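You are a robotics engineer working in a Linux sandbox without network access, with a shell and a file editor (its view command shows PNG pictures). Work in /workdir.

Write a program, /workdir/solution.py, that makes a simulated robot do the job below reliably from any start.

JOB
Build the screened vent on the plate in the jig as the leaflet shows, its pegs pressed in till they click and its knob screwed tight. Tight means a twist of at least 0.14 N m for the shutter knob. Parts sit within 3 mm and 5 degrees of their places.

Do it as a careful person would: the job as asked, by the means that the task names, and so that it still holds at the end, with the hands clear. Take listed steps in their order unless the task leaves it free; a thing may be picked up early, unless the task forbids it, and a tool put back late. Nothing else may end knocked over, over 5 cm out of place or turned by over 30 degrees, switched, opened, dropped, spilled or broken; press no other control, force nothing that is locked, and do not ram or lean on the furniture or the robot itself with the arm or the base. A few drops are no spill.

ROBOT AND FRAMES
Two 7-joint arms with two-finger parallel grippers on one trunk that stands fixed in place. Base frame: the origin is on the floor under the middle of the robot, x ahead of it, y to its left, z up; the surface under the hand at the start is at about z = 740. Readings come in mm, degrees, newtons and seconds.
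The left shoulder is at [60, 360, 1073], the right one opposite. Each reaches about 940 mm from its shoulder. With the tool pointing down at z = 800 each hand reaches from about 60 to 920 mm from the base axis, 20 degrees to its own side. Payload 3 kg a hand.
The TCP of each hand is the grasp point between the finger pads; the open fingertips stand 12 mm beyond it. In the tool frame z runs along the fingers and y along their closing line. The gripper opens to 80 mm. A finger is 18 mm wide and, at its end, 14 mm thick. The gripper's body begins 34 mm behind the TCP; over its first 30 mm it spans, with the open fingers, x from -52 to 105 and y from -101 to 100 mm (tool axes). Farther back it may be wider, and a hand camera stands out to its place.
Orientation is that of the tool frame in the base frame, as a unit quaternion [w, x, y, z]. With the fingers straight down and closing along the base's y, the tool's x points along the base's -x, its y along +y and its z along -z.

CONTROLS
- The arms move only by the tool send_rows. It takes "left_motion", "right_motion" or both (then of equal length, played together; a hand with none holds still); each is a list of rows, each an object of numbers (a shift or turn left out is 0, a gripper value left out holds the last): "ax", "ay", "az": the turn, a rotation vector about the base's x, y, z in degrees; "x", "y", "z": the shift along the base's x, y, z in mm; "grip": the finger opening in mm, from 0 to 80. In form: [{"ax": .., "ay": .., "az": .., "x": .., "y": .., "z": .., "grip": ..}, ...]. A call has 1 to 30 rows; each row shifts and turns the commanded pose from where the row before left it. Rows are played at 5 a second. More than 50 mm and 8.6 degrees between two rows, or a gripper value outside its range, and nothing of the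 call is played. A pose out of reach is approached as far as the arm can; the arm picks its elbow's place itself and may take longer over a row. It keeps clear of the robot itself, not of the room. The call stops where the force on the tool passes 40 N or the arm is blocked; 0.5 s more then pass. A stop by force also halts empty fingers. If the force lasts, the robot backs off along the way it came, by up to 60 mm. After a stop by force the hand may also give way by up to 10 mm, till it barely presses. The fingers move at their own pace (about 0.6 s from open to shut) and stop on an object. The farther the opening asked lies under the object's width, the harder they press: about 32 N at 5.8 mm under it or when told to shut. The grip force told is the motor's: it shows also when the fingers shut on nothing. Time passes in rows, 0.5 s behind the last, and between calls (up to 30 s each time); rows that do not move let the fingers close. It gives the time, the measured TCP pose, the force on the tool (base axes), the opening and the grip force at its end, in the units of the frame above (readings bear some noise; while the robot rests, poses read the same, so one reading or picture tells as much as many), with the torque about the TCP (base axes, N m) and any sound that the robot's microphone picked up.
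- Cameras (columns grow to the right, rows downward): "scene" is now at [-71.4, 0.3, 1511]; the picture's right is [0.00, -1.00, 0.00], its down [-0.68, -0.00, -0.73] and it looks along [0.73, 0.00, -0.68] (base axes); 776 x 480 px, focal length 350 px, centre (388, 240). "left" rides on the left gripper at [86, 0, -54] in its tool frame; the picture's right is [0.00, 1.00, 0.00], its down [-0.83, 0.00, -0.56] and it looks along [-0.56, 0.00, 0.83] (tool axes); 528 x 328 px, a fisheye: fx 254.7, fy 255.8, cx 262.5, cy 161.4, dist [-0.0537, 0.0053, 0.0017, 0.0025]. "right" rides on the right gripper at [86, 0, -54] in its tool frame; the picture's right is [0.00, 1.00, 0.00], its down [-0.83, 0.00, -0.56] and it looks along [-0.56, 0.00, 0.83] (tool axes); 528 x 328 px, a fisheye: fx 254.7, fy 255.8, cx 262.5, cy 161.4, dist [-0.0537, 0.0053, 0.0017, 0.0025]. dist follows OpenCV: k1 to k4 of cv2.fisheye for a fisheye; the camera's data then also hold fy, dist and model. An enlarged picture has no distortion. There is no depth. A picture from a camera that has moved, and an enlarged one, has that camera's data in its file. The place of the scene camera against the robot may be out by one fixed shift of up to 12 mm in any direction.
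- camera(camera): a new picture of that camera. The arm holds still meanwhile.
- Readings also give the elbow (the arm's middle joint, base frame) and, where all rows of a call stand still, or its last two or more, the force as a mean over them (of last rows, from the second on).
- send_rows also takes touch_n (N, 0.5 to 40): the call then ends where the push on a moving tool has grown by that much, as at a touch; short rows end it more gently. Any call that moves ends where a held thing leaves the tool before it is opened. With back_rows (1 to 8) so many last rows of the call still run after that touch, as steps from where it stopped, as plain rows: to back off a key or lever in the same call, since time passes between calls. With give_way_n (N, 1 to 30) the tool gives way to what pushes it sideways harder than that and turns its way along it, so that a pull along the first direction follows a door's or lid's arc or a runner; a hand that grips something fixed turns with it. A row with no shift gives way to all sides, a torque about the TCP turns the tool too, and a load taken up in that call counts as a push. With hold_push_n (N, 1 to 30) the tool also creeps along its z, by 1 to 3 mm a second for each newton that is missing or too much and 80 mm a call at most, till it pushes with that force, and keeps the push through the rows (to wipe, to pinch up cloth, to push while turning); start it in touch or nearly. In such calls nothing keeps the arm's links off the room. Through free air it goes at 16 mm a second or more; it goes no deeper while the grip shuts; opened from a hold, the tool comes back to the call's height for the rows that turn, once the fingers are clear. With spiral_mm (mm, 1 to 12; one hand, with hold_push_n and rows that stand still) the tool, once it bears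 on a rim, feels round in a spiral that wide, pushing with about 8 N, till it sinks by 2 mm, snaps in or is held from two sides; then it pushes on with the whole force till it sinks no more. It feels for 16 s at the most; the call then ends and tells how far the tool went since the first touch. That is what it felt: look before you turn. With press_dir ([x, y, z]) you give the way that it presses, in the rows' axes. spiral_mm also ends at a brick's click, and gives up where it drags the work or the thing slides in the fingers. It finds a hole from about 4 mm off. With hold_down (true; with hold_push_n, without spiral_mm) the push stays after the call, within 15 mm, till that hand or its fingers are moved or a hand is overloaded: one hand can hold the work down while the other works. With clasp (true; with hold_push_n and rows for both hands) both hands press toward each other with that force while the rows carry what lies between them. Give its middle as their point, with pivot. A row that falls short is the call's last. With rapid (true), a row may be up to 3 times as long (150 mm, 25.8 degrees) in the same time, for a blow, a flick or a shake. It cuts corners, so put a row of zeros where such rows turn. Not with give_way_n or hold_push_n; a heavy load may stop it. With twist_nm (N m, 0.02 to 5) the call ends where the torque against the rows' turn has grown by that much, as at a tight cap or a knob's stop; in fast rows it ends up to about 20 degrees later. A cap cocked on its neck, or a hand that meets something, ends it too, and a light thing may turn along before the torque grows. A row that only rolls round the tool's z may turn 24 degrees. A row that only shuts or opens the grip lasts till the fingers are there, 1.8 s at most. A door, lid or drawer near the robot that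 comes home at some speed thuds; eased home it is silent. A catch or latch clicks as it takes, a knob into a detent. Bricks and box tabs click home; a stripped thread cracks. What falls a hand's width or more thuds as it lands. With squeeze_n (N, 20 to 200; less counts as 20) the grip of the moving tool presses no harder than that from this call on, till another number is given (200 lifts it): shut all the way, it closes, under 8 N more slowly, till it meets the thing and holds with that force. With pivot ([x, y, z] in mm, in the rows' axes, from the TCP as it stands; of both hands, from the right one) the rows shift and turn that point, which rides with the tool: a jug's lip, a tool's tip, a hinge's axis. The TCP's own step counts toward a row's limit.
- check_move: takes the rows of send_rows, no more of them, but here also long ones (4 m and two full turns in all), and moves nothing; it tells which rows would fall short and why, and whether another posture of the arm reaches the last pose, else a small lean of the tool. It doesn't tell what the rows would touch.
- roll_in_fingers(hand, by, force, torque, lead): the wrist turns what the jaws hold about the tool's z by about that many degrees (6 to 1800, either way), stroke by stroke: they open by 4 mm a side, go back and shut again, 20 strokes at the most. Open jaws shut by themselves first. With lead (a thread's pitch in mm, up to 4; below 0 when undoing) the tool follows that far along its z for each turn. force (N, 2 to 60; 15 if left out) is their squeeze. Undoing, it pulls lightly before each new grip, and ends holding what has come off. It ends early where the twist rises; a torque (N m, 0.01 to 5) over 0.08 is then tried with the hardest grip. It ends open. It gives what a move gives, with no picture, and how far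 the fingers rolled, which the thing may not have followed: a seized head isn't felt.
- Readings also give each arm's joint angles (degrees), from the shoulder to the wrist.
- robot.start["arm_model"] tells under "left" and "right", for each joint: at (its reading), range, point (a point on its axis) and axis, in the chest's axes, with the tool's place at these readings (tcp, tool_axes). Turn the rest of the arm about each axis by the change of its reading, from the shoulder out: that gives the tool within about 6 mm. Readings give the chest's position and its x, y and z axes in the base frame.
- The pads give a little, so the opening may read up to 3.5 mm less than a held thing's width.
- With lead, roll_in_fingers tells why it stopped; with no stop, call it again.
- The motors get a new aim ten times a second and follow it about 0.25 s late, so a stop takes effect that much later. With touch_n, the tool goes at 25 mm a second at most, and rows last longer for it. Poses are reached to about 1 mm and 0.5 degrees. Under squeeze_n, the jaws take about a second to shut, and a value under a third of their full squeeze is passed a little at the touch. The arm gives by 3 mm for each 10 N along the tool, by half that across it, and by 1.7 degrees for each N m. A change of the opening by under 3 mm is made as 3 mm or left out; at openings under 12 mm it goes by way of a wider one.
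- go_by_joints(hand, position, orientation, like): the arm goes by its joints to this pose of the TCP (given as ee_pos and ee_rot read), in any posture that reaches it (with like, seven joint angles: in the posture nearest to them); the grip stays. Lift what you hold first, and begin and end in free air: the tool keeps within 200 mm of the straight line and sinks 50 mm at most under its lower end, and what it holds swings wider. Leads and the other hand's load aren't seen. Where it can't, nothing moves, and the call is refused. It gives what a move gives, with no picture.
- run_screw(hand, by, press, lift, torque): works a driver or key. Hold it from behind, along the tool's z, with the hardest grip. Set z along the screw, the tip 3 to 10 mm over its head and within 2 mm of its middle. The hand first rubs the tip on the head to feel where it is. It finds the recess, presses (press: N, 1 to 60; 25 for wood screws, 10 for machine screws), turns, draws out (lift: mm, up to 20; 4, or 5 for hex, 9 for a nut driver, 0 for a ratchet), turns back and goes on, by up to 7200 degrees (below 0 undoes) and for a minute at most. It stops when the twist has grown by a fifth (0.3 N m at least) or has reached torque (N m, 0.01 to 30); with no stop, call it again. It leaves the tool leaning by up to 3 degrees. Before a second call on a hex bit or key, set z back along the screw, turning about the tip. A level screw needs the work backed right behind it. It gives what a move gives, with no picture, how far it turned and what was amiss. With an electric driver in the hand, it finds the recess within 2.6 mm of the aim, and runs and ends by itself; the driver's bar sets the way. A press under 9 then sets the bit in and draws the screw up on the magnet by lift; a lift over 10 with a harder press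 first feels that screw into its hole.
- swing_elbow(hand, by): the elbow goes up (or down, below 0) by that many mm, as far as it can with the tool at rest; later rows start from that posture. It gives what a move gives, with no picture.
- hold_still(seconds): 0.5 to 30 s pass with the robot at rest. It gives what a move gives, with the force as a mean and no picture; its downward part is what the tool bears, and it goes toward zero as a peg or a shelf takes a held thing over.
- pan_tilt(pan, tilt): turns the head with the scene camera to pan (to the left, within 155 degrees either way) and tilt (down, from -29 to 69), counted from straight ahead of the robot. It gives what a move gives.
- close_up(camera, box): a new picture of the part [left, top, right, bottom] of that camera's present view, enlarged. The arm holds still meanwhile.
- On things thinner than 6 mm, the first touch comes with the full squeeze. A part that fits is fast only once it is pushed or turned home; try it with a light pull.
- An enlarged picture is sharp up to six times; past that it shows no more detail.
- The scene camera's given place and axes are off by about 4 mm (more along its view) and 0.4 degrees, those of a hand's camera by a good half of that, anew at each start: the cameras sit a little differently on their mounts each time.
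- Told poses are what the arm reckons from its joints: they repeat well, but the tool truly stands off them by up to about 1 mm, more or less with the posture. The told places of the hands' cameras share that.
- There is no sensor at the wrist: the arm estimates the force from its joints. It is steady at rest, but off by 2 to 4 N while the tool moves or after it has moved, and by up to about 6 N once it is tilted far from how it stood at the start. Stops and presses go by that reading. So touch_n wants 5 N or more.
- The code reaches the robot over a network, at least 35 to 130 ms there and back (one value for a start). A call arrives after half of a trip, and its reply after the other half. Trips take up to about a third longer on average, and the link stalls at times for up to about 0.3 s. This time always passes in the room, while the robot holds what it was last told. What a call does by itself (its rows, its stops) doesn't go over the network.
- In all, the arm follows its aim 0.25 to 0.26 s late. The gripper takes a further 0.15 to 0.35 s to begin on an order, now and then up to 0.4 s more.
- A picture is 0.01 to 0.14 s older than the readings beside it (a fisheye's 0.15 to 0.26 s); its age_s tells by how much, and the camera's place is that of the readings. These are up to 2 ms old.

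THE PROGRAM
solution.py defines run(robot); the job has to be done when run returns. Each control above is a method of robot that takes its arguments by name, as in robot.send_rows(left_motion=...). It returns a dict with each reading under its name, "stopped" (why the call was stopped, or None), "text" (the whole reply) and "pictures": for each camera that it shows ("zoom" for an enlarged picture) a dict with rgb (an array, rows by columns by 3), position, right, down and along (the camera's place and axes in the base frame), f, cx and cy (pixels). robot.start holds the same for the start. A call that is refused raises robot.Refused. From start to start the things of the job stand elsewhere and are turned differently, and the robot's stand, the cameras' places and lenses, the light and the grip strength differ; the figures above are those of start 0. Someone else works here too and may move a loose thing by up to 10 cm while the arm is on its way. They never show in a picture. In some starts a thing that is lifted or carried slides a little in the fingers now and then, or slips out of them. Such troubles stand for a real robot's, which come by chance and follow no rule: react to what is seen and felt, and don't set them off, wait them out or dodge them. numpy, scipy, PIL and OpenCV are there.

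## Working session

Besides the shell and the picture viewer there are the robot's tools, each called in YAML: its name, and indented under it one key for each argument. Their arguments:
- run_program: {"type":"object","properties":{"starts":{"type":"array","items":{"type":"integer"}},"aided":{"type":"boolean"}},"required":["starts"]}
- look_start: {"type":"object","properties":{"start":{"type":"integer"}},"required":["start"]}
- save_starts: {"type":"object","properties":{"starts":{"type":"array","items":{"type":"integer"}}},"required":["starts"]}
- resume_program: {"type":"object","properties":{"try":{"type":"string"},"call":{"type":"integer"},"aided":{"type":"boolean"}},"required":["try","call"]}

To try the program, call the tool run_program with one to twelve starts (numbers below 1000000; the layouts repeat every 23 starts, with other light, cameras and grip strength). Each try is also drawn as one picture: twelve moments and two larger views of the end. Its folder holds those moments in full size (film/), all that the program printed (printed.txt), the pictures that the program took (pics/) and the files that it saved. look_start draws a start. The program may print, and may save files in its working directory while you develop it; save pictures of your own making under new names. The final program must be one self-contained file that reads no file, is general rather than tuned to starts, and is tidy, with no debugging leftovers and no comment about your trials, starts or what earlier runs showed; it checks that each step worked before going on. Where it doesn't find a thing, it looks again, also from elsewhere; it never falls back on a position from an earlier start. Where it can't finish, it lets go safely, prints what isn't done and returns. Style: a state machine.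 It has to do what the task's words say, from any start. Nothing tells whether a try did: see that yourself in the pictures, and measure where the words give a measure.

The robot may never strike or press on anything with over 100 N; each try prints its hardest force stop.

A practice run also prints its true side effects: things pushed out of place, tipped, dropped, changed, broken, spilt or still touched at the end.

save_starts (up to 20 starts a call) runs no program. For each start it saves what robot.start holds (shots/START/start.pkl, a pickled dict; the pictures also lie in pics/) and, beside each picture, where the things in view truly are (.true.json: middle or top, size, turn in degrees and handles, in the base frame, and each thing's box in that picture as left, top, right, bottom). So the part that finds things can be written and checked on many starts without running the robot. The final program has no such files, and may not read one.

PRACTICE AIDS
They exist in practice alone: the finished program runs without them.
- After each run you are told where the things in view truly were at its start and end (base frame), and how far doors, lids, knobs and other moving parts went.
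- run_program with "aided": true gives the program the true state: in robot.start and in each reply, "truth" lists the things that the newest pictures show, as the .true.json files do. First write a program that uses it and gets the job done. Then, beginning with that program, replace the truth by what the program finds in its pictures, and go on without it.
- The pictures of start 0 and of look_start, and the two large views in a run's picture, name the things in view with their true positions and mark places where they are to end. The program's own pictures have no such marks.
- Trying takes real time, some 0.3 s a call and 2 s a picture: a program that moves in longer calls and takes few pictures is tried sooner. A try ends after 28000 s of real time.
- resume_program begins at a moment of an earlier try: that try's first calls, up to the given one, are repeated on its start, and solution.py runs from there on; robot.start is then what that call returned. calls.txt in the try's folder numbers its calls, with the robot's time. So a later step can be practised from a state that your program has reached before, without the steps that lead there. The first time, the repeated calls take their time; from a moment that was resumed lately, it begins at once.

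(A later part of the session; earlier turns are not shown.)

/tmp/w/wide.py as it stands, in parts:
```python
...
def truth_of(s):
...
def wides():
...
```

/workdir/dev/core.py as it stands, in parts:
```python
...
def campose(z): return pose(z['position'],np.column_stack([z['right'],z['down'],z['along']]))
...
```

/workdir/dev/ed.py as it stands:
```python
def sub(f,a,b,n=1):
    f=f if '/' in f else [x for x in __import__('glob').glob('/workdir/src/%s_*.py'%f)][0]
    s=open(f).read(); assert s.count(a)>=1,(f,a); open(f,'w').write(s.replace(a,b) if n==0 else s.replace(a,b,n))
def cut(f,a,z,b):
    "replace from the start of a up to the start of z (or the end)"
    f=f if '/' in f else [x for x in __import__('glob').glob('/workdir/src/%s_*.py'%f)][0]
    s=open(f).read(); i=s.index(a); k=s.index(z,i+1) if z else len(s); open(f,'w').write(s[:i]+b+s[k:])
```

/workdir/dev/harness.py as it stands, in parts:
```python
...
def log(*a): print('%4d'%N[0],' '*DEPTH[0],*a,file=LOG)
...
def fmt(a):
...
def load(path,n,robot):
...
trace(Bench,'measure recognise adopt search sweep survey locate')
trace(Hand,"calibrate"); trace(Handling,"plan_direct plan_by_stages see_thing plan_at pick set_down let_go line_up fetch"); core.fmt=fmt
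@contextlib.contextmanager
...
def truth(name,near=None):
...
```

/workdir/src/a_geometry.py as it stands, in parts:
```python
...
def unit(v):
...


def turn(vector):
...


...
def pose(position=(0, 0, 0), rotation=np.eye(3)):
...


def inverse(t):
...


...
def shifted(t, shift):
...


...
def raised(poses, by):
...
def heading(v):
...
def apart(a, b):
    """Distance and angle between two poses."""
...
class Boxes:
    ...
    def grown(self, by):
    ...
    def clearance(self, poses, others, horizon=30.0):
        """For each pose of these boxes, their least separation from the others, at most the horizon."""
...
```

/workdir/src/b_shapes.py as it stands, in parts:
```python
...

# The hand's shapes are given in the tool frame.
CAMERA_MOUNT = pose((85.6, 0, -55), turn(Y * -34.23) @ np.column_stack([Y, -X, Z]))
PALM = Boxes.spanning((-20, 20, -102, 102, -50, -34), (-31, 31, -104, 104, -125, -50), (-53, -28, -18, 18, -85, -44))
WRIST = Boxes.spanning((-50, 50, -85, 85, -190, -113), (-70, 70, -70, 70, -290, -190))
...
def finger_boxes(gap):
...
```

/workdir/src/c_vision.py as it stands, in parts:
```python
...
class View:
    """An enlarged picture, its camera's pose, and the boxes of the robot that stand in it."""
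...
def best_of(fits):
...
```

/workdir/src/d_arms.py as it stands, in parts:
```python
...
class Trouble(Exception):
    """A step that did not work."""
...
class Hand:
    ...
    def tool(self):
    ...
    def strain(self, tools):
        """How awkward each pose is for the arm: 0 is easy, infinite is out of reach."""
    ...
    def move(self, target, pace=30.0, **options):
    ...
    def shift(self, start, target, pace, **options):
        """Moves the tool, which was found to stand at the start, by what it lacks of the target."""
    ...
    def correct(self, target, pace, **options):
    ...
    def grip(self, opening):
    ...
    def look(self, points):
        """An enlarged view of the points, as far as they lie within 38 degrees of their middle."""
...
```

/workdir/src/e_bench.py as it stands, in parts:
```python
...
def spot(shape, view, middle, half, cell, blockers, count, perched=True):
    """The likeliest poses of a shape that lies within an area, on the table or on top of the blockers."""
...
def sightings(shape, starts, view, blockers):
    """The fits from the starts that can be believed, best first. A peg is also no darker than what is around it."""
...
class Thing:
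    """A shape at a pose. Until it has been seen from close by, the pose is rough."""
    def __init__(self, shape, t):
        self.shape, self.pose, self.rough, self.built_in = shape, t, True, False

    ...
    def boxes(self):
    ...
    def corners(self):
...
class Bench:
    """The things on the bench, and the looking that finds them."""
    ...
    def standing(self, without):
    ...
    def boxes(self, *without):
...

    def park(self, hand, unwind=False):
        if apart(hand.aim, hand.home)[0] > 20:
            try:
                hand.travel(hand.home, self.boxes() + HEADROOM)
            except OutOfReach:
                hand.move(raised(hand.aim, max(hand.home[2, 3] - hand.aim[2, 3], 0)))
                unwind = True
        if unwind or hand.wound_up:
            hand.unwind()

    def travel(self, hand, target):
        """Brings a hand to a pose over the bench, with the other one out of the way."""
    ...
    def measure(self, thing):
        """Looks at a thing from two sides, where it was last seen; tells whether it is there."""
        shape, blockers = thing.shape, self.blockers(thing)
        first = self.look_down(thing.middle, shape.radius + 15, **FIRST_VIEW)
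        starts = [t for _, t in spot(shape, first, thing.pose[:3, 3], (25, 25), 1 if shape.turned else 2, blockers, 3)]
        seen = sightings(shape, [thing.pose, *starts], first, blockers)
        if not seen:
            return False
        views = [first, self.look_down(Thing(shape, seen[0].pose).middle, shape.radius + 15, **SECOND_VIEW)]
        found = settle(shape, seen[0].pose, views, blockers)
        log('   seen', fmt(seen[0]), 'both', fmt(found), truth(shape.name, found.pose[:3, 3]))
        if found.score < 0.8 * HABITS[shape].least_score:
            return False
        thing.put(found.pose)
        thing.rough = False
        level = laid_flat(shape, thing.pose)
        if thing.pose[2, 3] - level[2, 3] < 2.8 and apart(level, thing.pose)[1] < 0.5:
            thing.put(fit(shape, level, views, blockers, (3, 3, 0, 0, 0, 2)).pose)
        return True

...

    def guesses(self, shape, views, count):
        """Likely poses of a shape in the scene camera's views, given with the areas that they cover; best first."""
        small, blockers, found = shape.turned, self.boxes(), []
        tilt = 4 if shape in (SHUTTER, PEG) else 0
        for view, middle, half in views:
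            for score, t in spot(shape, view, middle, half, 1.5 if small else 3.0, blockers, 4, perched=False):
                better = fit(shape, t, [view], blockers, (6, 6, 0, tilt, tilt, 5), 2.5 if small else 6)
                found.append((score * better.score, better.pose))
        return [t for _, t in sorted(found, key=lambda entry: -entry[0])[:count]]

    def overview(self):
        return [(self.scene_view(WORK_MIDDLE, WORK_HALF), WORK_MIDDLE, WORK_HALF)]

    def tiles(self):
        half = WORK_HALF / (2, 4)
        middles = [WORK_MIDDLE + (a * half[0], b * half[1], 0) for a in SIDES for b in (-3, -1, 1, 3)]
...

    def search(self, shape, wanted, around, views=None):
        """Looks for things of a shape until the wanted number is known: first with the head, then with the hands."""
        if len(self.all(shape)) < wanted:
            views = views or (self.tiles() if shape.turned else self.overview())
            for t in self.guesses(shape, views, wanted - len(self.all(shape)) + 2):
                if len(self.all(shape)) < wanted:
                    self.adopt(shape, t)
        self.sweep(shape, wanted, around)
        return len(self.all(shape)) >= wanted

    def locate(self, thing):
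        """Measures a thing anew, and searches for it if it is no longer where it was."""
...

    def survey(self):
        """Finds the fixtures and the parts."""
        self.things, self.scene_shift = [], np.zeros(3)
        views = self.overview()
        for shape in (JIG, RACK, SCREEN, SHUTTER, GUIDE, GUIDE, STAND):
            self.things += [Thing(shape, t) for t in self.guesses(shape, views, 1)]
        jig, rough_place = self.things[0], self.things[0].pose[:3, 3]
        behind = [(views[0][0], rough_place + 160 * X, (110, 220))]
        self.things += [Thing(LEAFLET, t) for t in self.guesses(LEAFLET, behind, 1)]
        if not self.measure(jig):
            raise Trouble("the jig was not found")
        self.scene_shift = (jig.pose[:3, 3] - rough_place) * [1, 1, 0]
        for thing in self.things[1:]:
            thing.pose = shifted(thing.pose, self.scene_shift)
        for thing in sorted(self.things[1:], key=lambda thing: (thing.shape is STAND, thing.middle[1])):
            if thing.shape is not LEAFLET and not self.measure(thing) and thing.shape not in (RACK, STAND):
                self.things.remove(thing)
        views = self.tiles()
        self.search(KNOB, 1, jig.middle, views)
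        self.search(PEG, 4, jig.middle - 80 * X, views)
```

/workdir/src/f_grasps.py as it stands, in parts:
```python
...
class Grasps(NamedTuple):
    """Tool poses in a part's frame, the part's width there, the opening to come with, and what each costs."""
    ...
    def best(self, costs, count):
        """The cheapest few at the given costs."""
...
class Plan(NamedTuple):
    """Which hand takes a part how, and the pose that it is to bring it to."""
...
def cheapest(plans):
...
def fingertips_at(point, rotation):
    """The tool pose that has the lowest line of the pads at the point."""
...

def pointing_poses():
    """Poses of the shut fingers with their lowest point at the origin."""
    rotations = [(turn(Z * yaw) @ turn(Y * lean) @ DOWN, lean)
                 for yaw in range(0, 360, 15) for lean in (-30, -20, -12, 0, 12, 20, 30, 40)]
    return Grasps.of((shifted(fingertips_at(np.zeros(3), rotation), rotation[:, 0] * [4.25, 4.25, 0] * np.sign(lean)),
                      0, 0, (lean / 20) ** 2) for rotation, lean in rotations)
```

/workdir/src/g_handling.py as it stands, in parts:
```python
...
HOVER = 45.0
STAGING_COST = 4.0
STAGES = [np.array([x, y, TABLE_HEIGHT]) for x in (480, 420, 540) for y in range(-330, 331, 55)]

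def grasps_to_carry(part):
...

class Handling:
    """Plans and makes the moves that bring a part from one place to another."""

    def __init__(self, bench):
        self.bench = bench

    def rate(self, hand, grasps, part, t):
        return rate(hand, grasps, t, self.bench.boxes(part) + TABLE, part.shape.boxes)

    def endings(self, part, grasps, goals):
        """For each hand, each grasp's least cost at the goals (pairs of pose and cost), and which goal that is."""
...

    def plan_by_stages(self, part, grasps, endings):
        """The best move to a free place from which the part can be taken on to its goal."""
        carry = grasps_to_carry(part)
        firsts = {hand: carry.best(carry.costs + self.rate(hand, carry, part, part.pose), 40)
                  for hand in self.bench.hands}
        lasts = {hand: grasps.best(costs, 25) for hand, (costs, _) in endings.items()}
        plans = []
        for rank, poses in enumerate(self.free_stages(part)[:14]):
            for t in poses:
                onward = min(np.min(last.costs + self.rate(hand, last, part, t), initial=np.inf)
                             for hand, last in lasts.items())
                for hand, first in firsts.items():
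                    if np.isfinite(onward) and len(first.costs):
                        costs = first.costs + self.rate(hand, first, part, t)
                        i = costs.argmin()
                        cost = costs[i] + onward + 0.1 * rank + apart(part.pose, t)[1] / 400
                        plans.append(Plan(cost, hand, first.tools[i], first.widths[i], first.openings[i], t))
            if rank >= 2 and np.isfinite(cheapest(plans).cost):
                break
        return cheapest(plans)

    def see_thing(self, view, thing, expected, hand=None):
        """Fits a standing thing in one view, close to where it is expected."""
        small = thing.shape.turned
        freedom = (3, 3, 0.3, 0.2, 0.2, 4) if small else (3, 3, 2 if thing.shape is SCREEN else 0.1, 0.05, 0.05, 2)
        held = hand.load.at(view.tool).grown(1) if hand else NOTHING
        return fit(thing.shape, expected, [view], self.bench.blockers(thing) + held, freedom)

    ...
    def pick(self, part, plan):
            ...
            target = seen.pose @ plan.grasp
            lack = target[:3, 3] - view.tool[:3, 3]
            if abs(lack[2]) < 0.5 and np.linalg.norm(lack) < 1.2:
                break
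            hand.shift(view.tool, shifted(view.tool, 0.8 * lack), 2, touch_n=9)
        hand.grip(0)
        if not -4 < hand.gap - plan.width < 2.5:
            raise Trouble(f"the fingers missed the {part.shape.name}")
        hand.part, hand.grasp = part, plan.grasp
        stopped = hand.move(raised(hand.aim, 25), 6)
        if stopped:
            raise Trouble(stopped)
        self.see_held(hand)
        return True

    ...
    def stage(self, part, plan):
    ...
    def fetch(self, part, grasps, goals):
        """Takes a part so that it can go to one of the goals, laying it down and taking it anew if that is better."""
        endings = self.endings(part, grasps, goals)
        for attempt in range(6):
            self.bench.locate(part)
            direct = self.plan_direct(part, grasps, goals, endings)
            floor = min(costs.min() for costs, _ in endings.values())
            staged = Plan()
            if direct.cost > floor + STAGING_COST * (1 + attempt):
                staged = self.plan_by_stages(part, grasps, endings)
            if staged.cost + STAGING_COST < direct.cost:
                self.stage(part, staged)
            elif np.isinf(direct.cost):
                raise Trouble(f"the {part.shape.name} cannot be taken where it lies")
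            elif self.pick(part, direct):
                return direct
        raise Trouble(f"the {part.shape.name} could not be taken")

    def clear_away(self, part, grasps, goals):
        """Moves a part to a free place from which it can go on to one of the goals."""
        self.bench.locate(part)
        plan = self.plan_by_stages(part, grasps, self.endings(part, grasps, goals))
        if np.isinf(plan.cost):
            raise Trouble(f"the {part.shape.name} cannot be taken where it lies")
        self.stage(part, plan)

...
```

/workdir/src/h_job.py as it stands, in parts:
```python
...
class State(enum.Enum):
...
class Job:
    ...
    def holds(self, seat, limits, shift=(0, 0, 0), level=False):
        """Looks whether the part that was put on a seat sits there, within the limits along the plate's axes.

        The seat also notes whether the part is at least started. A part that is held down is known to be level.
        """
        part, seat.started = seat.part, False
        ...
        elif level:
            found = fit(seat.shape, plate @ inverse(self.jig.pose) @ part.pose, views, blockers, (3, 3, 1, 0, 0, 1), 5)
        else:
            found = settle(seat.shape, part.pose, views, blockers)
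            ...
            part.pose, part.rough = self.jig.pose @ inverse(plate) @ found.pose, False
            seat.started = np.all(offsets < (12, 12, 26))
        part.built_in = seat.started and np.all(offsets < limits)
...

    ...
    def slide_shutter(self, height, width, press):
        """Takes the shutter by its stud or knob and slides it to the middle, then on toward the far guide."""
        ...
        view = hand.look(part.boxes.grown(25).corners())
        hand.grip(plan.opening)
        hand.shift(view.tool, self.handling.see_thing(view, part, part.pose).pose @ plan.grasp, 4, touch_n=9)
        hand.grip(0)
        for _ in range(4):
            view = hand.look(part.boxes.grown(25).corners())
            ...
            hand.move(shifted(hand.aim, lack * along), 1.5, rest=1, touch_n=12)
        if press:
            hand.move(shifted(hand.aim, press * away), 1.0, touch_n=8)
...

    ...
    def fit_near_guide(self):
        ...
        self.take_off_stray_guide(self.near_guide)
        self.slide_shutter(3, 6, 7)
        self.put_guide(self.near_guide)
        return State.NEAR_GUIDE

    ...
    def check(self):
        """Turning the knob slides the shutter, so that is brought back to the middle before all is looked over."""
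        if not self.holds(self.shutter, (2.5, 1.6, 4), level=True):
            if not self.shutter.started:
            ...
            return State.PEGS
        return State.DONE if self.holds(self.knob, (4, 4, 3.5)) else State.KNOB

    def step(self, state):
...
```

View /tmp/a.png

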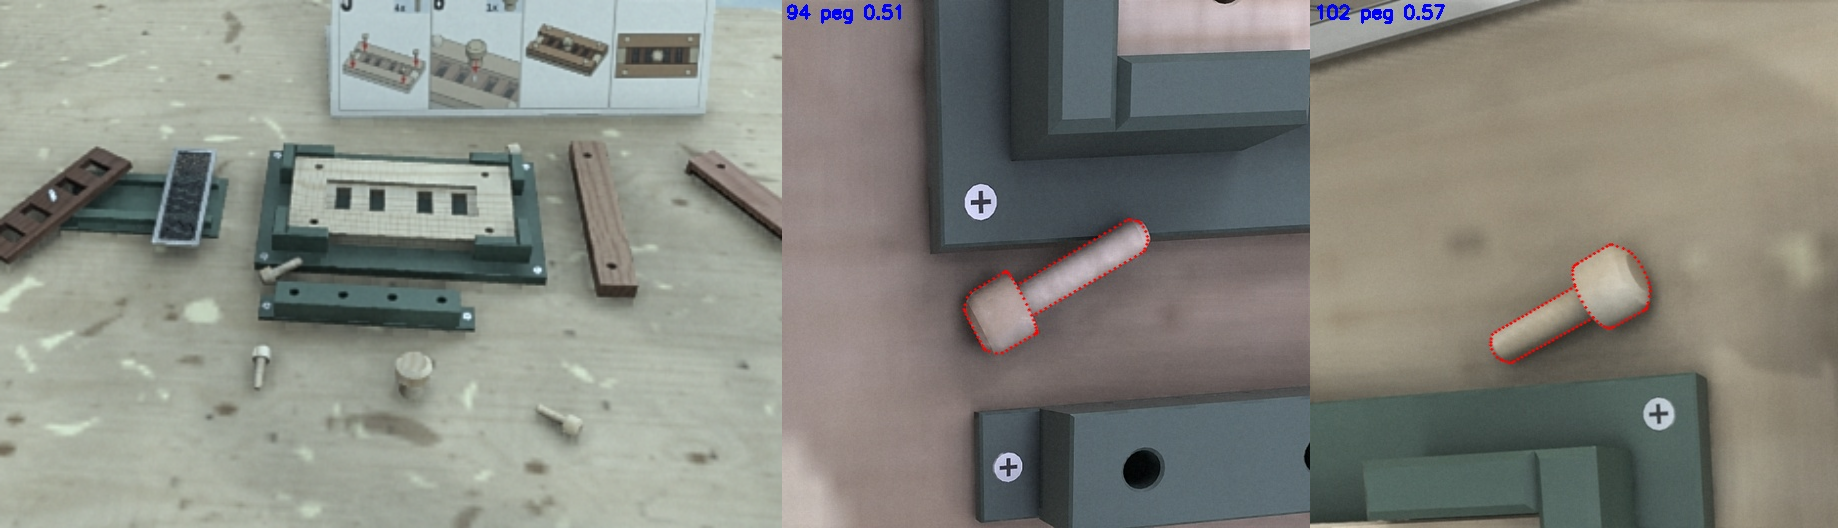

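```bash
cd /workdir && cp -r src /tmp/src_029 && PYTHONPATH=dev python3 - <<'E'
from ed import *
# ---- survey, phantoms
sub('e','''        if found.score < 0.8 * HABITS[shape].least_score:
            return False
''','''        if found.score < 0.8 * HABITS[shape].least_score or not self.has_room(thing, found.pose, 6):
            return False
''')
sub('e','''        seen = sightings(shape, [thing.pose, *starts], first, blockers)
        if not seen:''','''        seen = [found for found in sightings(shape, [thing.pose, *starts], first, blockers)
                if self.has_room(thing, found.pose, 14)]
        if not seen:''')
sub('e','''    def park(self, hand, unwind=False):''','''    def has_room(self, thing, t, slack):
        """Whether a thing could be at a pose without sinking into the table or into what is known to stand there."""
        return thing.shape.boxes.clearance(t, self.blockers(thing) + TABLE)[0] > -slack

    def park(self, hand, unwind=False):''')
cut('e','    def guesses(','    def overview(','''    def guesses(self, shape, views, count):
        """Likely places of a shape in the scene camera's views, given with the areas that they cover; best first."""
        small, blockers, found, kept = shape.turned, self.boxes(), [], []
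        tilt = 4 if shape in (SHUTTER, PEG) else 0
        for view, middle, half in views:
            for score, t in spot(shape, view, middle, half, 1.5 if small else 3, blockers, 5 if small else 70, False):
                better = fit(shape, t, [view], blockers, (6, 6, 0, tilt, tilt, 5), 2.5 if small else 6)
                found.append((score * better.score, better.pose))
        for _, t in sorted(found, key=lambda entry: -entry[0]):
            if (all(apart(t, other)[0] > 0.6 * shape.radius for other in kept)
                    and (shape in (SCREEN, SHUTTER, STAND) or shape.boxes.clearance(t, blockers)[0] > -9)):
                kept.append(t)
        return kept[:count]

''')
cut('e','    def survey(','','''    def survey(self):
        """Finds the fixtures and the parts."""
        self.things, self.scene_shift = [], np.zeros(3)
        views = self.overview()
        for shape in (JIG, RACK, SCREEN, SHUTTER):
            self.things += [Thing(shape, t) for t in self.guesses(shape, views, 1)]
        jig, rough_place = self.things[0], self.things[0].pose[:3, 3]
        for shape, middle, half in ((STAND, self.all(SCREEN)[0].middle, (110, 110)),
                                    (LEAFLET, rough_place + 160 * X, (110, 220))):
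            self.things += [Thing(shape, t) for t in self.guesses(shape, [(views[0][0], middle, half)], 1)]
        if not self.measure(jig):
            raise Trouble("the jig was not found")
        self.scene_shift = (jig.pose[:3, 3] - rough_place) * [1, 1, 0]
        for thing in self.things[1:]:
            thing.pose = shifted(thing.pose, self.scene_shift)
        for thing in self.things[1:]:
            if thing.shape is not LEAFLET and not self.measure(thing) and thing.shape not in (RACK, STAND):
                self.things.remove(thing)
        for shape, count in ((SCREEN, 1), (SHUTTER, 1), (GUIDE, 2), (KNOB, 1), (PEG, 4)):
            self.search(shape, count, jig.middle - 80 * X)
''')
sub('e',"wanted - len(self.all(shape)) + 2)","wanted - len(self.all(shape)) + 3)")
sub('e','''    def search(self, shape, wanted, around, views=None):''','''    def search(self, shape, wanted, around):''')
sub('e','''            views = views or (self.tiles() if shape.turned else self.overview())
''','''            views = self.tiles() if shape.turned else self.overview()
''')
E
cd /tmp/w && cat > t2.py <<'E'
from wide import *
for name,s,z in wides():
    v=View(z,campose(z)); T=truth_of(s); t0=time.time()
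    b=Bench.__new__(Bench); b.things=[]; b.hands=[]
    views=[(v,WORK_MIDDLE,WORK_HALF)]
    for sh in (JIG,RACK,SCREEN,SHUTTER): b.things+=[Thing(sh,t) for t in b.guesses(sh,views,1)]
    b.things+=[Thing(STAND,t) for t in b.guesses(STAND,[(v,b.things[2].middle,(110,110))],1)]
    J=b.things[0].pose[:3,3]; sc=np.array([t for t in T if 'screen' in t['name']][0]['centre']); off=J-(sc-[0,218,0]); off[2]=0
    txt='jig %s rack %s scr %s shu %s sta %s'%tuple(np.round(x[:2]).astype(int).tolist() for x in (off,b.things[1].pose[:3,3]-J-[-139,30,0],b.things[2].pose[:3,3]-off-sc,b.things[3].pose[:3,3]-off-[t for t in T if 'shutter' in t['name']][0]['centre'],b.things[4].pose[:3,3]-J-[0,260,0]))
    G=[np.array(t['centre'][:2])+off[:2] for t in T if 'guide' in t['name']]
    g=b.guesses(GUIDE,views,8)
    print('%-12s'%name,txt,''.join('G' if min(np.linalg.norm(t[:2,3]-q) for q in G)<25 else '.' for t in g),'%.0f'%(time.time()-t0))
E
python3 t2.py
```

```text
d0           jig [-18, 2] rack [0, -1] scr [17, 0] shu [0, -5] sta [-1, -3] GG...... 5
d24          jig [12, 18] rack [-4, -1] scr [17, 4] shu [6, 2] sta [0, 17] GG...... 5
d26          jig [-14, -6] rack [-2, 0] scr [16, 1] shu [1, -3] sta [-1, -3] GG...... 5
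d27          jig [-5, 0] rack [-2, -1] scr [16, 5] shu [16, 6] sta [-3, 25] GG...... 5
d28          jig [8, 11] rack [-4, -1] scr [15, 3] shu [9, 1] sta [-10, 16] GG...... 5
d30          jig [5, 3] rack [-5, 0] scr [17, 4] shu [13, 5] sta [-1, 18] GG...... 5
d34          jig [8, 1] rack [-4, 1] scr [18, 2] shu [4, -1] sta [-1, -1] GG...... 5
d41          jig [2, 12] rack [-2, -1] scr [17, 2] shu [3, 1] sta [0, 22] GG...... 5
028_start1   jig [-3, -9] rack [-3, 0] scr [17, 2] shu [17, 4] sta [-1, 22] GG...... 5
028_start2   jig [-11, 1] rack [-2, 0] scr [15, 2] shu [11, -1] sta [-2, -4] GG...... 5
028_start3   jig [-6, 2] rack [-2, 0] scr [16, 1] shu [0, -3] sta [-1, -3] GG...... 5
028_start4   jig [-13, -4] rack [-3, -1] scr [17, 5] shu [5, 0] sta [0, 19] GG...... 5
029_start3   jig [-6, 2] rack [-2, 0] scr [16, 1] shu [0, -3] sta [-1, -3] GG...... 5
029_start5   jig [8, 0] rack [-4, -1] scr [12, 3] shu [5, 0] sta [-14, 16] GG...... 5
029_start6   jig [-5, 11] rack [-3, -1] scr [16, 3] shu [14, 2] sta [-2, -3] GG...... 5
029_start7   jig [-2, -10] rack [-5, 0] scr [15, 4] shu [0, 0] sta [-2, 18] GG...... 5
029_start8   jig [-10, 4] rack [-3, 0] scr [17, 2] shu [16, 2] sta [-1, 16] GG...... 5
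029_start9   jig [1, -3] rack [-3, 1] scr [16, 0] shu [16, 1] sta [1, -62] GG...... 5
```

```bash
cd /workdir && PYTHONPATH=dev python3 - <<'E'
from ed import *
sub('e','''        starts = [t for _, t in spot(shape, first, thing.pose[:3, 3], (25, 25), 1 if shape.turned else 2, blockers, 3)]
''','''        scope = (70, 70) if shape is STAND else (25, 25) if shape.turned else (35, 35)
        starts = [t for _, t in spot(shape, first, thing.pose[:3, 3], scope, 1 if shape.turned else 2, blockers, 4)]
''')
sub('e','''self.shape, self.pose, self.rough, self.built_in = shape, t, True, False''','''self.shape, self.pose, self.rough, self.built_in, self.misses = shape, t, True, False, 0''')
# ---- pushing
sub('g','''STAGING_COST = 4.0
''','''STAGING_COST, TIGHT_COST = 4.0, 6.0
''')
sub('g','''    def see_thing(self, view''','''    def tightness(self, part, carry, t):
        """The least cost of taking a part at pose t, bounded above."""
        return min(3 * TIGHT_COST, *(np.min(carry.costs + self.rate(hand, carry, part, t)) for hand in self.bench.hands))

    def plan_push(self, part):
        """The push with shut fingers that brings a part to where it is easiest to take; the goal is where it ends."""
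        others, carry, pushers = self.bench.boxes(part), grasps_to_carry(part), pointing_poses()
        carry, runs, plans = carry.best(carry.costs, 40), np.arange(20, 141, 15), []
        leeway = min(part.shape.boxes.clearance(part.pose, others)[0], 0) - 4
        for way in map(direction, range(0, 360, 15)):
            ends = np.array([shifted(part.pose, way * run) for run in runs])
            rooms = part.shape.boxes.clearance(ends, others)
            ends = ends[np.minimum.accumulate(rooms) > leeway]
            values = [self.tightness(part, carry, t) + run / 40 - room / 6 for t, run, room in zip(ends, runs, rooms)]
            if min(values, default=np.inf) > 2 * TIGHT_COST:
                continue
            run = runs[np.argmin(values)]
            behind = 3 + np.max((part.pose[:3, 3] - part.corners) @ way) + np.abs(way @ pushers.tools[:, :3, :2]) @ (9, 14)
            for hand, drop in itertools.product(self.bench.hands, (4, 0)):
                starts = pushers.tools.copy()
                starts[:, :3, 3] = part.pose[:3, 3] - way * behind[:, None] + starts[:, :3, 3] * Z
                starts = raised(starts, max(part.corners[:, 2].min() + 8, part.pose[2, 3]) - part.pose[2, 3] - drop)
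                costs = pushers.costs + min(values) + (drop == 0) + np.max(
                    [rate(hand, pushers._replace(tools=starts), pose(way * by), others + TABLE, NOTHING)
                     for by in np.linspace(0, run + 3, 5)], 0)
                i = costs.argmin()
                plans.append(Plan(costs[i], hand, starts[i], goal=shifted(starts[i], way * (run + 3))))
        return cheapest(plans)

    def push(self, part, plan):
        hand, way = plan.hand, plan.goal[:3, 3] - plan.grasp[:3, 3]
        self.bench.travel(hand, raised(plan.grasp, HOVER))
        view = hand.look(part.boxes.grown(8).corners())
        seen = self.see_thing(view, part, part.pose)
        if seen.share < 0.8 * HABITS[part.shape].least_score:
            return
        hand.grip(0)
        start = shifted(plan.grasp, (seen.pose[:3, 3] - part.pose[:3, 3]) * [1, 1, 0])
        hand.shift(view.tool, raised(start, 20), 12, touch_n=12)
        if hand.correct(start, 2.5, touch_n=9):
            raise Trouble(f"the fingers met something beside the {part.shape.name}")
        hand.move(shifted(hand.aim, way), 3, touch_n=9)
        part.pose = shifted(part.pose, (hand.tool[:3, 3] - start[:3, 3] - 3 * unit(way)) * [1, 1, 0])
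        hand.move(shifted(hand.aim, -3 * unit(way)), 2)
        hand.move(raised(hand.aim, HOVER), 12)

    def make_room(self, part):
        """Finds a part, and pushes it out of a place that is too tight for the fingers or where they kept failing."""
        for _ in range(4):
            self.bench.locate(part)
            tight = self.tightness(part, grasps_to_carry(part), part.pose) + TIGHT_COST * (part.misses >= 2)
            plan = self.plan_push(part) if tight > TIGHT_COST else Plan()
            log('   tight', round(tight, 1))
            if plan.cost > tight + TIGHT_COST:
                return
            part.misses = 0
            self.push(part, plan)
        self.bench.locate(part)

    def see_thing(self, view''')
sub('g','''        hand.grip(plan.opening)
        target = seen.pose @ plan.grasp
''','''        hand.grip(plan.opening)
        part.misses += 1
        target = seen.pose @ plan.grasp
''')
sub('g','''        hand.part, hand.grasp = part, plan.grasp
''','''        hand.part, hand.grasp, part.misses = part, plan.grasp, 0
''')
sub('g','''            self.bench.locate(part)
            direct =''','''            self.make_room(part)
            direct =''')
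sub('g','''        self.bench.locate(part)
        plan = self.plan_by_stages(part, grasps, self.endings''','''        self.make_room(part)
        plan = self.plan_by_stages(part, grasps, self.endings''')
# ---- shutter
sub('h','''            found = fit(seat.shape, plate @ inverse(self.jig.pose) @ part.pose, views, blockers, (3, 3, 1, 0, 0, 1), 5)
''','''            last = plate @ inverse(self.jig.pose) @ part.pose
            found = best_of(fit(seat.shape, shifted(last, by * plate[:3, 1]), views, blockers, (3, 3, 1, 0, 0, 1))
                            for by in range(-28, 29, 4))
''')
sub('h','''            seat.started = np.all(offsets < (12, 12, 26))''','''            seat.started = np.all(offsets < (12, 28 if level else 12, 26))''')
cut('h','''        hand.grip(plan.opening)
        hand.shift(view.tool, self.handling.see_thing(view, part, part.pose).pose''','''        if press:''','''        seen = self.handling.see_thing(view, part, part.pose).pose
        middle = seen[:3, 3] + self.jig.pose[:3, 3] - part.pose[:3, 3]
        hand.grip(plan.opening)
        hand.shift(view.tool, seen @ plan.grasp, 4, touch_n=9)
        hand.grip(0)
        for _ in range(4):
            seen = self.handling.see_thing(hand.look(part.boxes.grown(25).corners()), part, seen).pose
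            lack = (middle - seen[:3, 3]) @ along
            log('slide lack', round(lack, 1), truth('shutter'))
            if abs(lack) < 0.8:
                break
            before = hand.tool
            hand.move(shifted(hand.aim, lack * along), 1.5, rest=1, touch_n=12)
            seen = shifted(seen, hand.tool[:3, 3] - before[:3, 3])
        part.pose = shifted(seen, self.jig.pose[:3, 3] - middle)
''')
sub('h','''        self.slide_shutter(3, 6, 7)
''','''        if not self.holds(self.shutter, (4, 28, 4), level=True):
            return State.SHUTTER
        self.slide_shutter(3, 6, 7)
''')
sub('h','''        if not self.holds(self.shutter, (2.5, 1.6, 4), level=True):''','''        self.holds(self.knob, (4, 4, 3.5))
        if not self.holds(self.shutter, (2.5, 1.6, 4), level=True):''')
sub('dev/harness.py','"plan_direct plan_by_stages see_thing','"plan_push push plan_direct plan_by_stages see_thing')
E
cd /tmp/w && cat > t4.py <<'E'
import sys,time; sys.path.insert(0,'/workdir/dev')
from harness import *
j=load('029_start7',177,None)
for p in j.bench.all(PEG)+j.bench.all(GUIDE)+j.bench.all(KNOB):
    t0=time.time(); t=j.handling.tightness(p,grasps_to_carry(p),p.pose); print(fmt(p),round(t,1),'%.1fs'%(time.time()-t0))
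    if t>6:
        pl=j.handling.plan_push(p); print('   ',fmt(pl),'%.1fs'%(time.time()-t0))
E
python3 t4.py
```

```text
peg<605.0 91.4 748.0 y-1.7 z[0.99, -0.03, 0.14]> 0.0 0.2s
peg<543.6 -177.1 748.0 y-128.2 z[-0.61, -0.78, 0.14]> 0.0 0.2s
peg<705.1 95.5 748.4 y-243.0 z[-0.44, 0.87, -0.21]> 18.0 0.2s
    Plan -2.9 left g<705.1 44.5 755.9 y0.0 z[0.0, 0.0, -1.0]> op0 goal<705.1 127.5 755.9 y0.0 z[0.0, 0.0, -1.0]> 2.4s
peg<918.2 -150.3 748.0 y-70.7 z[0.33, -0.93, 0.14]> 18.0 0.1s
    Plan inf None gNone op0 goalNone 0.2s
guide<819.0 -232.2 740.0 y1.7 z[-0.0, -0.0, 1.0]> 0.1 0.3s
guide<823.9 -408.9 740.0 y-144.9 z[0.0, -0.0, 1.0]> 0.0 0.2s
knob<580.4 -42.0 740.0 y-0.0 z[0.0, -0.0, 1.0]> 0.0 0.0s
```

```bash
cd /tmp/w && cat > t4.py <<'E'
import sys,time; sys.path.insert(0,'/workdir/dev')
from harness import *
j=load('029_start7',177,None); H=j.handling
p=j.bench.all(PEG)[3]; print([fmt(t) for t in j.bench.things if t.shape in (JIG,LEAFLET)])
j.bench.things.remove(j.bench.all(GUIDE)[0])
c=grasps_to_carry(p); c=c.best(c.costs,40)
for dx in (45,30,15,0,-15,-30):
    print(dx,' '.join('%4.0f'%H.tightness(p,c,shifted(p.pose,(dx,dy,0))) for dy in range(60,-151,-15)))
c=grasps_to_carry(p)
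for dx in (45,30,15,0,-15,-30):
    print(dx,' '.join('%4.0f'%H.tightness(p,c,shifted(p.pose,(dx,dy,0))) for dy in range(60,-151,-15)))
print(fmt(H.plan_push(p)))
E
python3 t4.py
```

```text
['jig<807.7 -30.7 768.0 y0.2 z[0.0, 0.0, 1.0]>', 'leaflet<990.2 -161.2 740.0 y1.4 z[-0.0, 0.0, 1.0]>']
45   18   18   18   18   18   18   18   18   18   18   18   18   18   18   18
30   18   18   18   18   18   18   18   18   18   18   18   18   18   18   18
15   18   18   18   18   18   18   18   18   18   18   18   18   18   18   18
0   18   18   18   18   18   18   18   18   18   18   18   18   18   18   18
-15   18   18   18   18   18   18   18   18   18   18   18   18   18   18   18
-30   18   18   18   18   18   18   18   18   18   18   18   18   18   18   18
45   18   18   18   18   18   18   18   18   18   18   18   18   18   18   18
30   18   18   18   18   18   18   18   18   18   18   18   18    9    8    8
15   18   18   18   18   18   18   18   18   18   18   18    9    6    5    5
0   18   18   18   18   18   18   18   18   18    9    7    5    4    4    4
-15   18   18   18   18   18   18   18   18   14    5    4    4    4    4    4
-30   18   18   18   18   18   18   18   18   13    5    4    3    3    2    2
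Plan inf None gNone op0 goalNone
```

```bash
cd /workdir && sed -i 's/carry.best(carry.costs, 40), np.arange(20, 141, 15)/carry.best(carry.costs, 200), np.arange(20, 141, 15)/' src/g_handling.py && cd /tmp/w && cat > t4.py <<'E'
import sys,time; sys.path.insert(0,'/workdir/dev')
from harness import *
j=load('029_start7',177,None); H=j.handling
p=j.bench.all(PEG)[3]
j.bench.things.remove(j.bench.all(GUIDE)[0])
t0=time.time(); print(fmt(H.plan_push(p)),time.time()-t0)
P=pointing_poses(); h=j.bench.hands[1]; obs=j.bench.boxes(p)+TABLE
for z in (744,748,752,755):
  for x in (912,918,924):
    print(z,x,' '.join('%4.1f'%(P.costs+rate(h,P,pose((x,y,z)),obs,NOTHING)).min() for y in range(-90,-260,-15)))
E
python3 t4.py
```

```text
Plan inf left g<918.2 -97.8 756.7 y0.0 z[0.5, 0.0, -0.87]> op0 goal<918.2 -210.8 756.7 y0.0 z[0.5, 0.0, -0.87]> 0.17331910133361816
744 912  inf  inf  inf  inf  inf  inf  inf  inf  inf  4.7  3.6  2.8
744 918  inf  inf  inf  inf  inf  inf  inf  inf  inf  5.5  5.0  3.5
744 924  inf  inf  inf  inf  inf  inf  inf  inf  inf  7.4  6.0  5.0
748 912  inf  inf  inf  inf  inf  inf  inf  inf  inf  3.8  3.0  2.4
748 918  inf  inf  inf  inf  inf  inf  inf  inf  inf  4.7  4.2  3.0
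748 924  inf  inf  inf  inf  inf  inf  inf  inf  inf  6.4  5.2  4.2
752 912  inf  inf  inf  inf  inf  inf  4.8  4.2  3.8  3.4  2.8  2.3
752 918  inf  inf  inf  inf  inf  inf  inf  6.8  4.7  4.1  3.6  2.8
752 924  inf  inf  inf  inf  inf  inf  6.9  6.2  5.8  5.5  4.7  3.9
755 912  inf  inf  inf  inf  inf  6.3  4.1  3.5  3.1  2.8  2.7  2.3
755 918  inf  inf  inf  inf  inf  6.9  6.3  6.0  4.1  3.6  3.2  2.7
755 924  inf  inf  inf  inf  inf  8.1  6.1  5.5  5.0  4.8  4.2  3.7
```

```bash
cd /tmp/w && cat > t5.py <<'E'
import sys,time; sys.path.insert(0,'/workdir/dev')
from harness import *
j=load('029_start7',177,None); H=j.handling
p=j.bench.all(PEG)[3]
j.bench.things.remove(j.bench.all(GUIDE)[0])
h=j.bench.hands[1]; obs=j.bench.boxes(p)+TABLE
E=[];L=[]
for yaw,lean,roll,(op,side) in itertools.product(range(0,360,10),range(-45,46,5),(0,),((0,0),(80,1),(80,-1))):
    R=turn(Z*yaw)@turn(X*roll)@turn(Y*lean)@DOWN
    t=shifted(fingertips_at(np.zeros(3),R),R[:,0]*[4.25,4.25,0]*np.sign(lean)-R[:,1]*side*47)
    E.append((t,0,op,(lean/20)**2)); L.append((yaw,lean,roll,op,side))
P=Grasps.of(E)
for z in (744,747,750,753):
  for x in (910,915,920):
    C=np.array([P.costs+rate(h,P,pose((x,y,z)),obs,NOTHING) for y in range(-100,-230,-15)])
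    i=C.max(0).argmin(); k=C[2:].max(0).argmin()
    print(z,x,' '.join('%4.1f'%c for c in C.min(1)),'| all',round(C.max(0)[i],1),L[i],np.isfinite(C.max(0)).sum(),'| from -130',round(C[2:].max(0)[k],1),L[k])
E
python3 t5.py
```

```text
744 910  inf  inf  inf  inf  inf  3.0  2.0  1.8  1.6 | all inf (0, -45, 0, 0, 0) 0 | from -130 inf (0, -45, 0, 0, 0)
744 915  inf  inf  inf  inf  inf  3.4  2.7  2.1  1.8 | all inf (0, -45, 0, 0, 0) 0 | from -130 inf (0, -45, 0, 0, 0)
744 920  inf  inf  inf  inf  4.8  4.0  3.5  2.5  2.3 | all inf (0, -45, 0, 0, 0) 0 | from -130 inf (0, -45, 0, 0, 0)
747 910  inf  inf  inf  inf  4.2  2.7  1.8  1.6  1.6 | all inf (0, -45, 0, 0, 0) 0 | from -130 inf (0, -45, 0, 0, 0)
747 915  inf  inf  inf  inf  4.5  3.0  2.4  2.0  1.7 | all inf (0, -45, 0, 0, 0) 0 | from -130 inf (0, -45, 0, 0, 0)
747 920  inf  inf  inf  6.5  4.3  3.3  2.9  2.4  2.3 | all inf (0, -45, 0, 0, 0) 0 | from -130 inf (0, -45, 0, 0, 0)
750 910  inf  inf  5.6  4.2  3.2  2.4  1.7  1.6  1.5 | all inf (0, -45, 0, 0, 0) 0 | from -130 5.6 (180, 30, 0, 80, -1)
750 915  inf  inf  inf  4.9  4.0  2.7  2.3  1.9  1.7 | all inf (0, -45, 0, 0, 0) 0 | from -130 inf (0, -45, 0, 0, 0)
750 920  inf  inf  inf  5.5  3.8  2.9  2.5  2.3  2.2 | all inf (0, -45, 0, 0, 0) 0 | from -130 inf (0, -45, 0, 0, 0)
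753 910  inf  5.6  4.7  3.3  2.6  2.1  1.7  1.6  1.4 | all inf (0, -45, 0, 0, 0) 0 | from -130 4.8 (180, 30, 0, 80, -1)
753 915  inf  inf  5.6  4.0  3.3  2.5  2.2  1.8  1.6 | all inf (0, -45, 0, 0, 0) 0 | from -130 5.6 (180, 35, 0, 80, -1)
753 920  inf  inf  6.7  4.9  3.5  2.7  2.4  2.3  2.1 | all inf (0, -45, 0, 0, 0) 0 | from -130 6.7 (180, 40, 0, 80, -1)
```

```bash
cd /tmp/w && cat > t5.py <<'E'
import sys,time; sys.path.insert(0,'/workdir/dev')
from harness import *
j=load('029_start7',177,None); H=j.handling
p=j.bench.all(PEG)[3]
j.bench.things.remove(j.bench.all(GUIDE)[0])
h=j.bench.hands[1]; obs=j.bench.boxes(p)+TABLE
T=[];L=[]
for yaw,lean,roll,(op,side) in itertools.product(range(0,360,6),range(-48,49,4),range(-24,25,6),((0,0),(80,1),(80,-1))):
    if side*roll!=0 and 0: continue
    R=turn(Z*yaw)@turn(X*roll)@turn(Y*lean)@DOWN
    t=shifted(fingertips_at(np.zeros(3),R),R[:,0]*[4.25,4.25,0]*np.sign(lean)-R[:,1]*side*47+Z*abs(R[2,1])*(7 if op else 14))
    T.append(t); L.append((yaw,lean,roll,op,side))
T=np.array(T); L=np.array(L)
def best(pt):
    t=pose(pt)@T; ok=np.isfinite(h.strain(t)); c=np.full(len(t),-99.)
    for op in (0,80):
        s=ok&(L[:,3]==op)
        if s.any(): c[s]=np.minimum(BODY.clearance(t[s],obs,10),finger_boxes(op).clearance(t[s],obs,10)+2)
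    return c
for z in (744,747,750):
  for x in (910,916):
    C=np.array([best((x,y,z)) for y in (-100,-115,-130,-150,-175,-200)])
    i=C.min(0).argmax()
    print(z,x,' '.join('%4.1f'%c for c in C.max(1)),L[C[0].argmax()],'| all',round(C.min(0)[i],1),L[i])
E
python3 t5.py
```

```text
744 910 -5.9 -5.0 -2.3  6.3  6.3  6.3 [174  40  12  80  -1] | all -9.1 [156  28  -6  80  -1]
744 916 -12.1 -8.3 -2.4  2.1  6.3  6.3 [168  40   0  80  -1] | all -13.7 [156  28 -12  80  -1]
747 910 -3.7 -2.1 -0.1  8.8  9.3  9.3 [174  40  12  80  -1] | all -5.4 [162  28  -6  80  -1]
747 916 -6.3 -5.9 -0.6  4.6  9.3  9.3 [168  44  12  80  -1] | all -10.1 [156  32  -6  80  -1]
750 910 -1.4  1.9  3.5  9.9 10.0 10.0 [174  40  12  80  -1] | all -2.8 [162  28  -6  80  -1]
750 916 -4.0 -0.5  1.2  9.5 10.0 10.0 [168  44  12  80  -1] | all -7.6 [156  32  -6  80  -1]
```

```bash
cd /workdir && PYTHONPATH=dev python3 - <<'E'
from ed import *
cut('f','def pointing_poses','','''def pointing_poses(sides=(0,)):
    """Poses that have the lowest point of the shut fingers (side 0), or of one open finger, at the origin."""
    entries = []
    for yaw, lean, side in itertools.product(range(0, 360, 15), (-30, -20, -12, 0, 12, 20, 28, 34, 40), sides):
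        rotation = turn(Z * yaw) @ turn(Y * lean) @ DOWN
        tip = rotation[:, 0] * [4.25, 4.25, 0] * np.sign(lean) + 47 * side * rotation[:, 1]
        entries.append((fingertips_at(tip, rotation), 14 if side else 28, 80 * abs(side), (lean / 20) ** 2 + abs(side)))
    return Grasps.of(entries)
''')
cut('g','    def tightness(','    def see_thing(','''    def tightness(self, part, carry, t):
        """The least cost of taking a part at pose t."""
        return min(np.min(carry.costs + self.rate(hand, carry, part, t)) for hand in self.bench.hands)

    def free_runs(self, part):
        """For each way in which a part can be slid to a place where it can be taken: the best length and its cost."""
        others, carry, runs = self.bench.boxes(part), grasps_to_carry(part), np.arange(20, 141, 15)
        carry, leeway = carry.best(carry.costs, 200), min(part.shape.boxes.clearance(part.pose, others)[0], 0) - 4
        for way in map(direction, range(0, 360, 15)):
            ends = np.array([shifted(part.pose, way * run) for run in runs])
            rooms = part.shape.boxes.clearance(ends, others)
            costs = [self.tightness(part, carry, t) + run / 40 - room / 6 for t, run, room in
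                     zip(ends[np.minimum.accumulate(rooms) > leeway], runs, rooms)]
            if np.isfinite(costs).any():
                yield way, runs[np.argmin(costs)], min(costs)

    def plan_push(self, part):
        """The best push out of a tight place, from the plan's grasp to its goal; a peg may be hooked by its head."""
        obstacles, pushers, corners, plans = self.bench.boxes(part) + TABLE, pointing_poses((0, -1, 1)), part.corners, []
        levels = [np.percentile(corners[:, 2], 0) + 0.22 * np.ptp(corners[:, 2])]
        levels += [part.pose[2, 3] + 4.2] * (part.shape is PEG)
        for (way, run, cost), (hooked, level) in itertools.product(self.free_runs(part), enumerate(levels)):
            along, across = np.abs(way @ pushers.tools[:, :3, :2]).T
            behind = np.max((part.pose[:3, 3] - corners[corners[:, 2] > level]) @ way)
            behind += 2 + (9 - 5 * hooked) * along + pushers.widths / 2 * across
            starts = pose((*part.pose[:2, 3], level)) @ pushers.tools
            starts[:, :3, 3] -= np.outer(behind, way)
            for hand in self.bench.hands:
                costs = [rate(hand, pushers._replace(tools=starts), pose(way * by), obstacles, NOTHING)
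                         for by in np.linspace(0, run + 2, 6)]
                costs = np.max(costs, 0) + pushers.costs + cost + 3 * hooked
                i = costs.argmin()
                plans.append(Plan(costs[i], hand, starts[i], 0, pushers.openings[i], shifted(starts[i], way * (run + 2))))
        return cheapest(plans)

    def push(self, part, plan):
        hand, way = plan.hand, plan.goal[:3, 3] - plan.grasp[:3, 3]
        self.bench.travel(hand, raised(plan.grasp, HOVER))
        view = hand.look(part.boxes.grown(8).corners())
        seen = self.see_thing(view, part, part.pose)
        if seen.share < 0.8 * HABITS[part.shape].least_score:
            return
        hand.grip(plan.opening)
        start = shifted(plan.grasp, (seen.pose[:3, 3] - part.pose[:3, 3]) * [1, 1, 0])
        hand.shift(view.tool, raised(start, 12), 12, touch_n=12)
        if hand.correct(start, 2, touch_n=8):
            raise Trouble(f"the fingers met something beside the {part.shape.name}")
        log('   pushing from', fmt(hand.tool), fmt(start))
        hand.move(shifted(hand.aim, way), 3, touch_n=9)
        part.pose = shifted(part.pose, (hand.tool[:3, 3] - start[:3, 3]) * [1, 1, 0])
        hand.move(shifted(hand.aim, -2 * unit(way)), 2)
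        hand.move(raised(hand.aim, HOVER), 12)

    def move_neighbour(self, part):
        """Puts aside the nearest loose part that can be taken, if one lies close by; tells whether it did."""
        def distance(other):
            return part.shape.boxes.clearance(part.pose, other.boxes, 200)[0]

        for other in sorted(self.bench.standing([part]), key=distance):
            if other.shape in PARTS and not other.built_in and distance(other) < 110:
                self.bench.locate(other)
                carry = grasps_to_carry(other)
                plan = self.plan_by_stages(other, dict.fromkeys(self.bench.hands, carry.best(carry.costs, 25)))
                if np.isfinite(plan.cost):
                    self.stage(other, plan)
                    return True
        return False

    def make_room(self, part):
        """Finds a part, and gets it out of a place that is too tight for the fingers or where they kept failing."""
        for _ in range(6):
            self.bench.locate(part)
            cost = self.tightness(part, grasps_to_carry(part), part.pose) + 2 * TIGHT_COST * (part.misses >= 2)
            plan = self.plan_push(part) if cost > TIGHT_COST else Plan()
            log('   tight', round(cost, 1))
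            if plan.cost < cost:
                part.misses = 0
                self.push(part, plan)
            elif np.isfinite(cost) or not self.move_neighbour(part):
                return
        self.bench.locate(part)

''')
sub('g','''    def plan_by_stages(self, part, grasps, endings):
        """The best move to a free place from which the part can be taken on to its goal."""''','''    def plan_by_stages(self, part, lasts):
        """The best move to a free place where the part can be taken anew with one of the last grasps of a hand."""''')
sub('g','''        lasts = {hand: grasps.best(costs, 25) for hand, (costs, _) in endings.items()}
''','')
sub('g','''self.plan_by_stages(part, grasps, endings)''','''self.plan_by_stages(part, last_grasps(grasps, endings))''')
sub('g','''self.plan_by_stages(part, grasps, self.endings(part, grasps, goals))''','''self.plan_by_stages(part, last_grasps(grasps, self.endings(part, grasps, goals)))''')
sub('g','''class Handling:''','''def last_grasps(grasps, endings):
    """For each hand, the grasps that serve best at the goal."""
    return {hand: grasps.best(costs, 25) for hand, (costs, _) in endings.items()}


class Handling:''')
sub('g',"np.percentile(corners[:, 2], 0)","corners[:, 2].min()")
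sub('b','''

# The hand's shapes''','''PARTS = SCREEN, SHUTTER, GUIDE, KNOB, PEG

# The hand's shapes''')
E
cd /tmp/w && cat > t4.py <<'E'
import sys,time; sys.path.insert(0,'/workdir/dev')
from harness import *
j=load('029_start7',177,None); H=j.handling
for k in (2,3,3):
    p=j.bench.all(PEG)[k]
    t0=time.time(); print(fmt(p),fmt(H.plan_push(p)),time.time()-t0)
    if k==3: print([(round(heading(w)),r,round(c,1)) for w,r,c in H.free_runs(p)]); j.bench.things.remove(j.bench.all(GUIDE)[0])
E
python3 t4.py
```

```text
peg<705.1 95.5 748.4 y-243.0 z[-0.44, 0.87, -0.21]> Plan -2.9 left g<705.1 45.5 755.3 y0.0 z[0.0, 0.0, -1.0]> op0 goal<705.1 127.5 755.3 y0.0 z[0.0, 0.0, -1.0]> 9.042854070663452
peg<918.2 -150.3 748.0 y-70.7 z[0.33, -0.93, 0.14]> Plan inf None gNone op0 goalNone 0.14603710174560547
[]
peg<918.2 -150.3 748.0 y-70.7 z[0.33, -0.93, 0.14]> Plan inf left g<918.4 -98.8 755.6 y0.0 z[0.5, 0.0, -0.87]> op0 goal<918.4 -210.8 755.6 y0.0 z[0.5, 0.0, -0.87]> 0.19102716445922852
[(-90, np.int64(110), np.float64(2.0))]
```

```bash
cd /workdir && PYTHONPATH=dev python3 - <<'E'
from ed import *
cut('g','        obstacles, pushers, corners, plans =','            starts[:, :3, 3] -=','''        obstacles, pushers, plans = self.bench.boxes(part).grown(-1.5) + TABLE, pointing_poses((0, -1, 1)), []
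        corners, centre = part.corners, np.average(part.boxes.middle, 0, part.boxes.half.prod(1))
        levels = [corners[:, 2].min() + 0.22 * np.ptp(corners[:, 2])] + [part.pose[2, 3] + 4.2] * (part.shape is PEG)
        for (way, run, cost), (hooked, level) in itertools.product(self.free_runs(part), enumerate(levels)):
            along, across = np.abs(way @ pushers.tools[:, :3, :2]).T
            behind = np.max((centre - corners[corners[:, 2] > level]) @ way)
            behind += 2 + (9 - 5 * hooked) * along + pushers.widths / 2 * across
            starts = pose((*centre[:2], level)) @ pushers.tools
''')
E
cd /tmp/w && python3 t4.py
```

```text
peg<705.1 95.5 748.4 y-243.0 z[-0.44, 0.87, -0.21]> Plan -2.5 left g<708.7 45.5 755.3 y-180.0 z[0.0, 0.0, -1.0]> op0 goal<708.7 127.5 755.3 y-180.0 z[0.0, 0.0, -1.0]> 8.23726487159729
peg<918.2 -150.3 748.0 y-70.7 z[0.33, -0.93, 0.14]> Plan inf None gNone op0 goalNone 0.13832855224609375
[]
peg<918.2 -150.3 748.0 y-70.7 z[0.33, -0.93, 0.14]> Plan inf left g<915.7 -98.8 755.6 y0.0 z[0.5, 0.0, -0.87]> op0 goal<915.7 -210.8 755.6 y0.0 z[0.5, 0.0, -0.87]> 0.19422030448913574
[(-90, np.int64(110), np.float64(2.0))]
```

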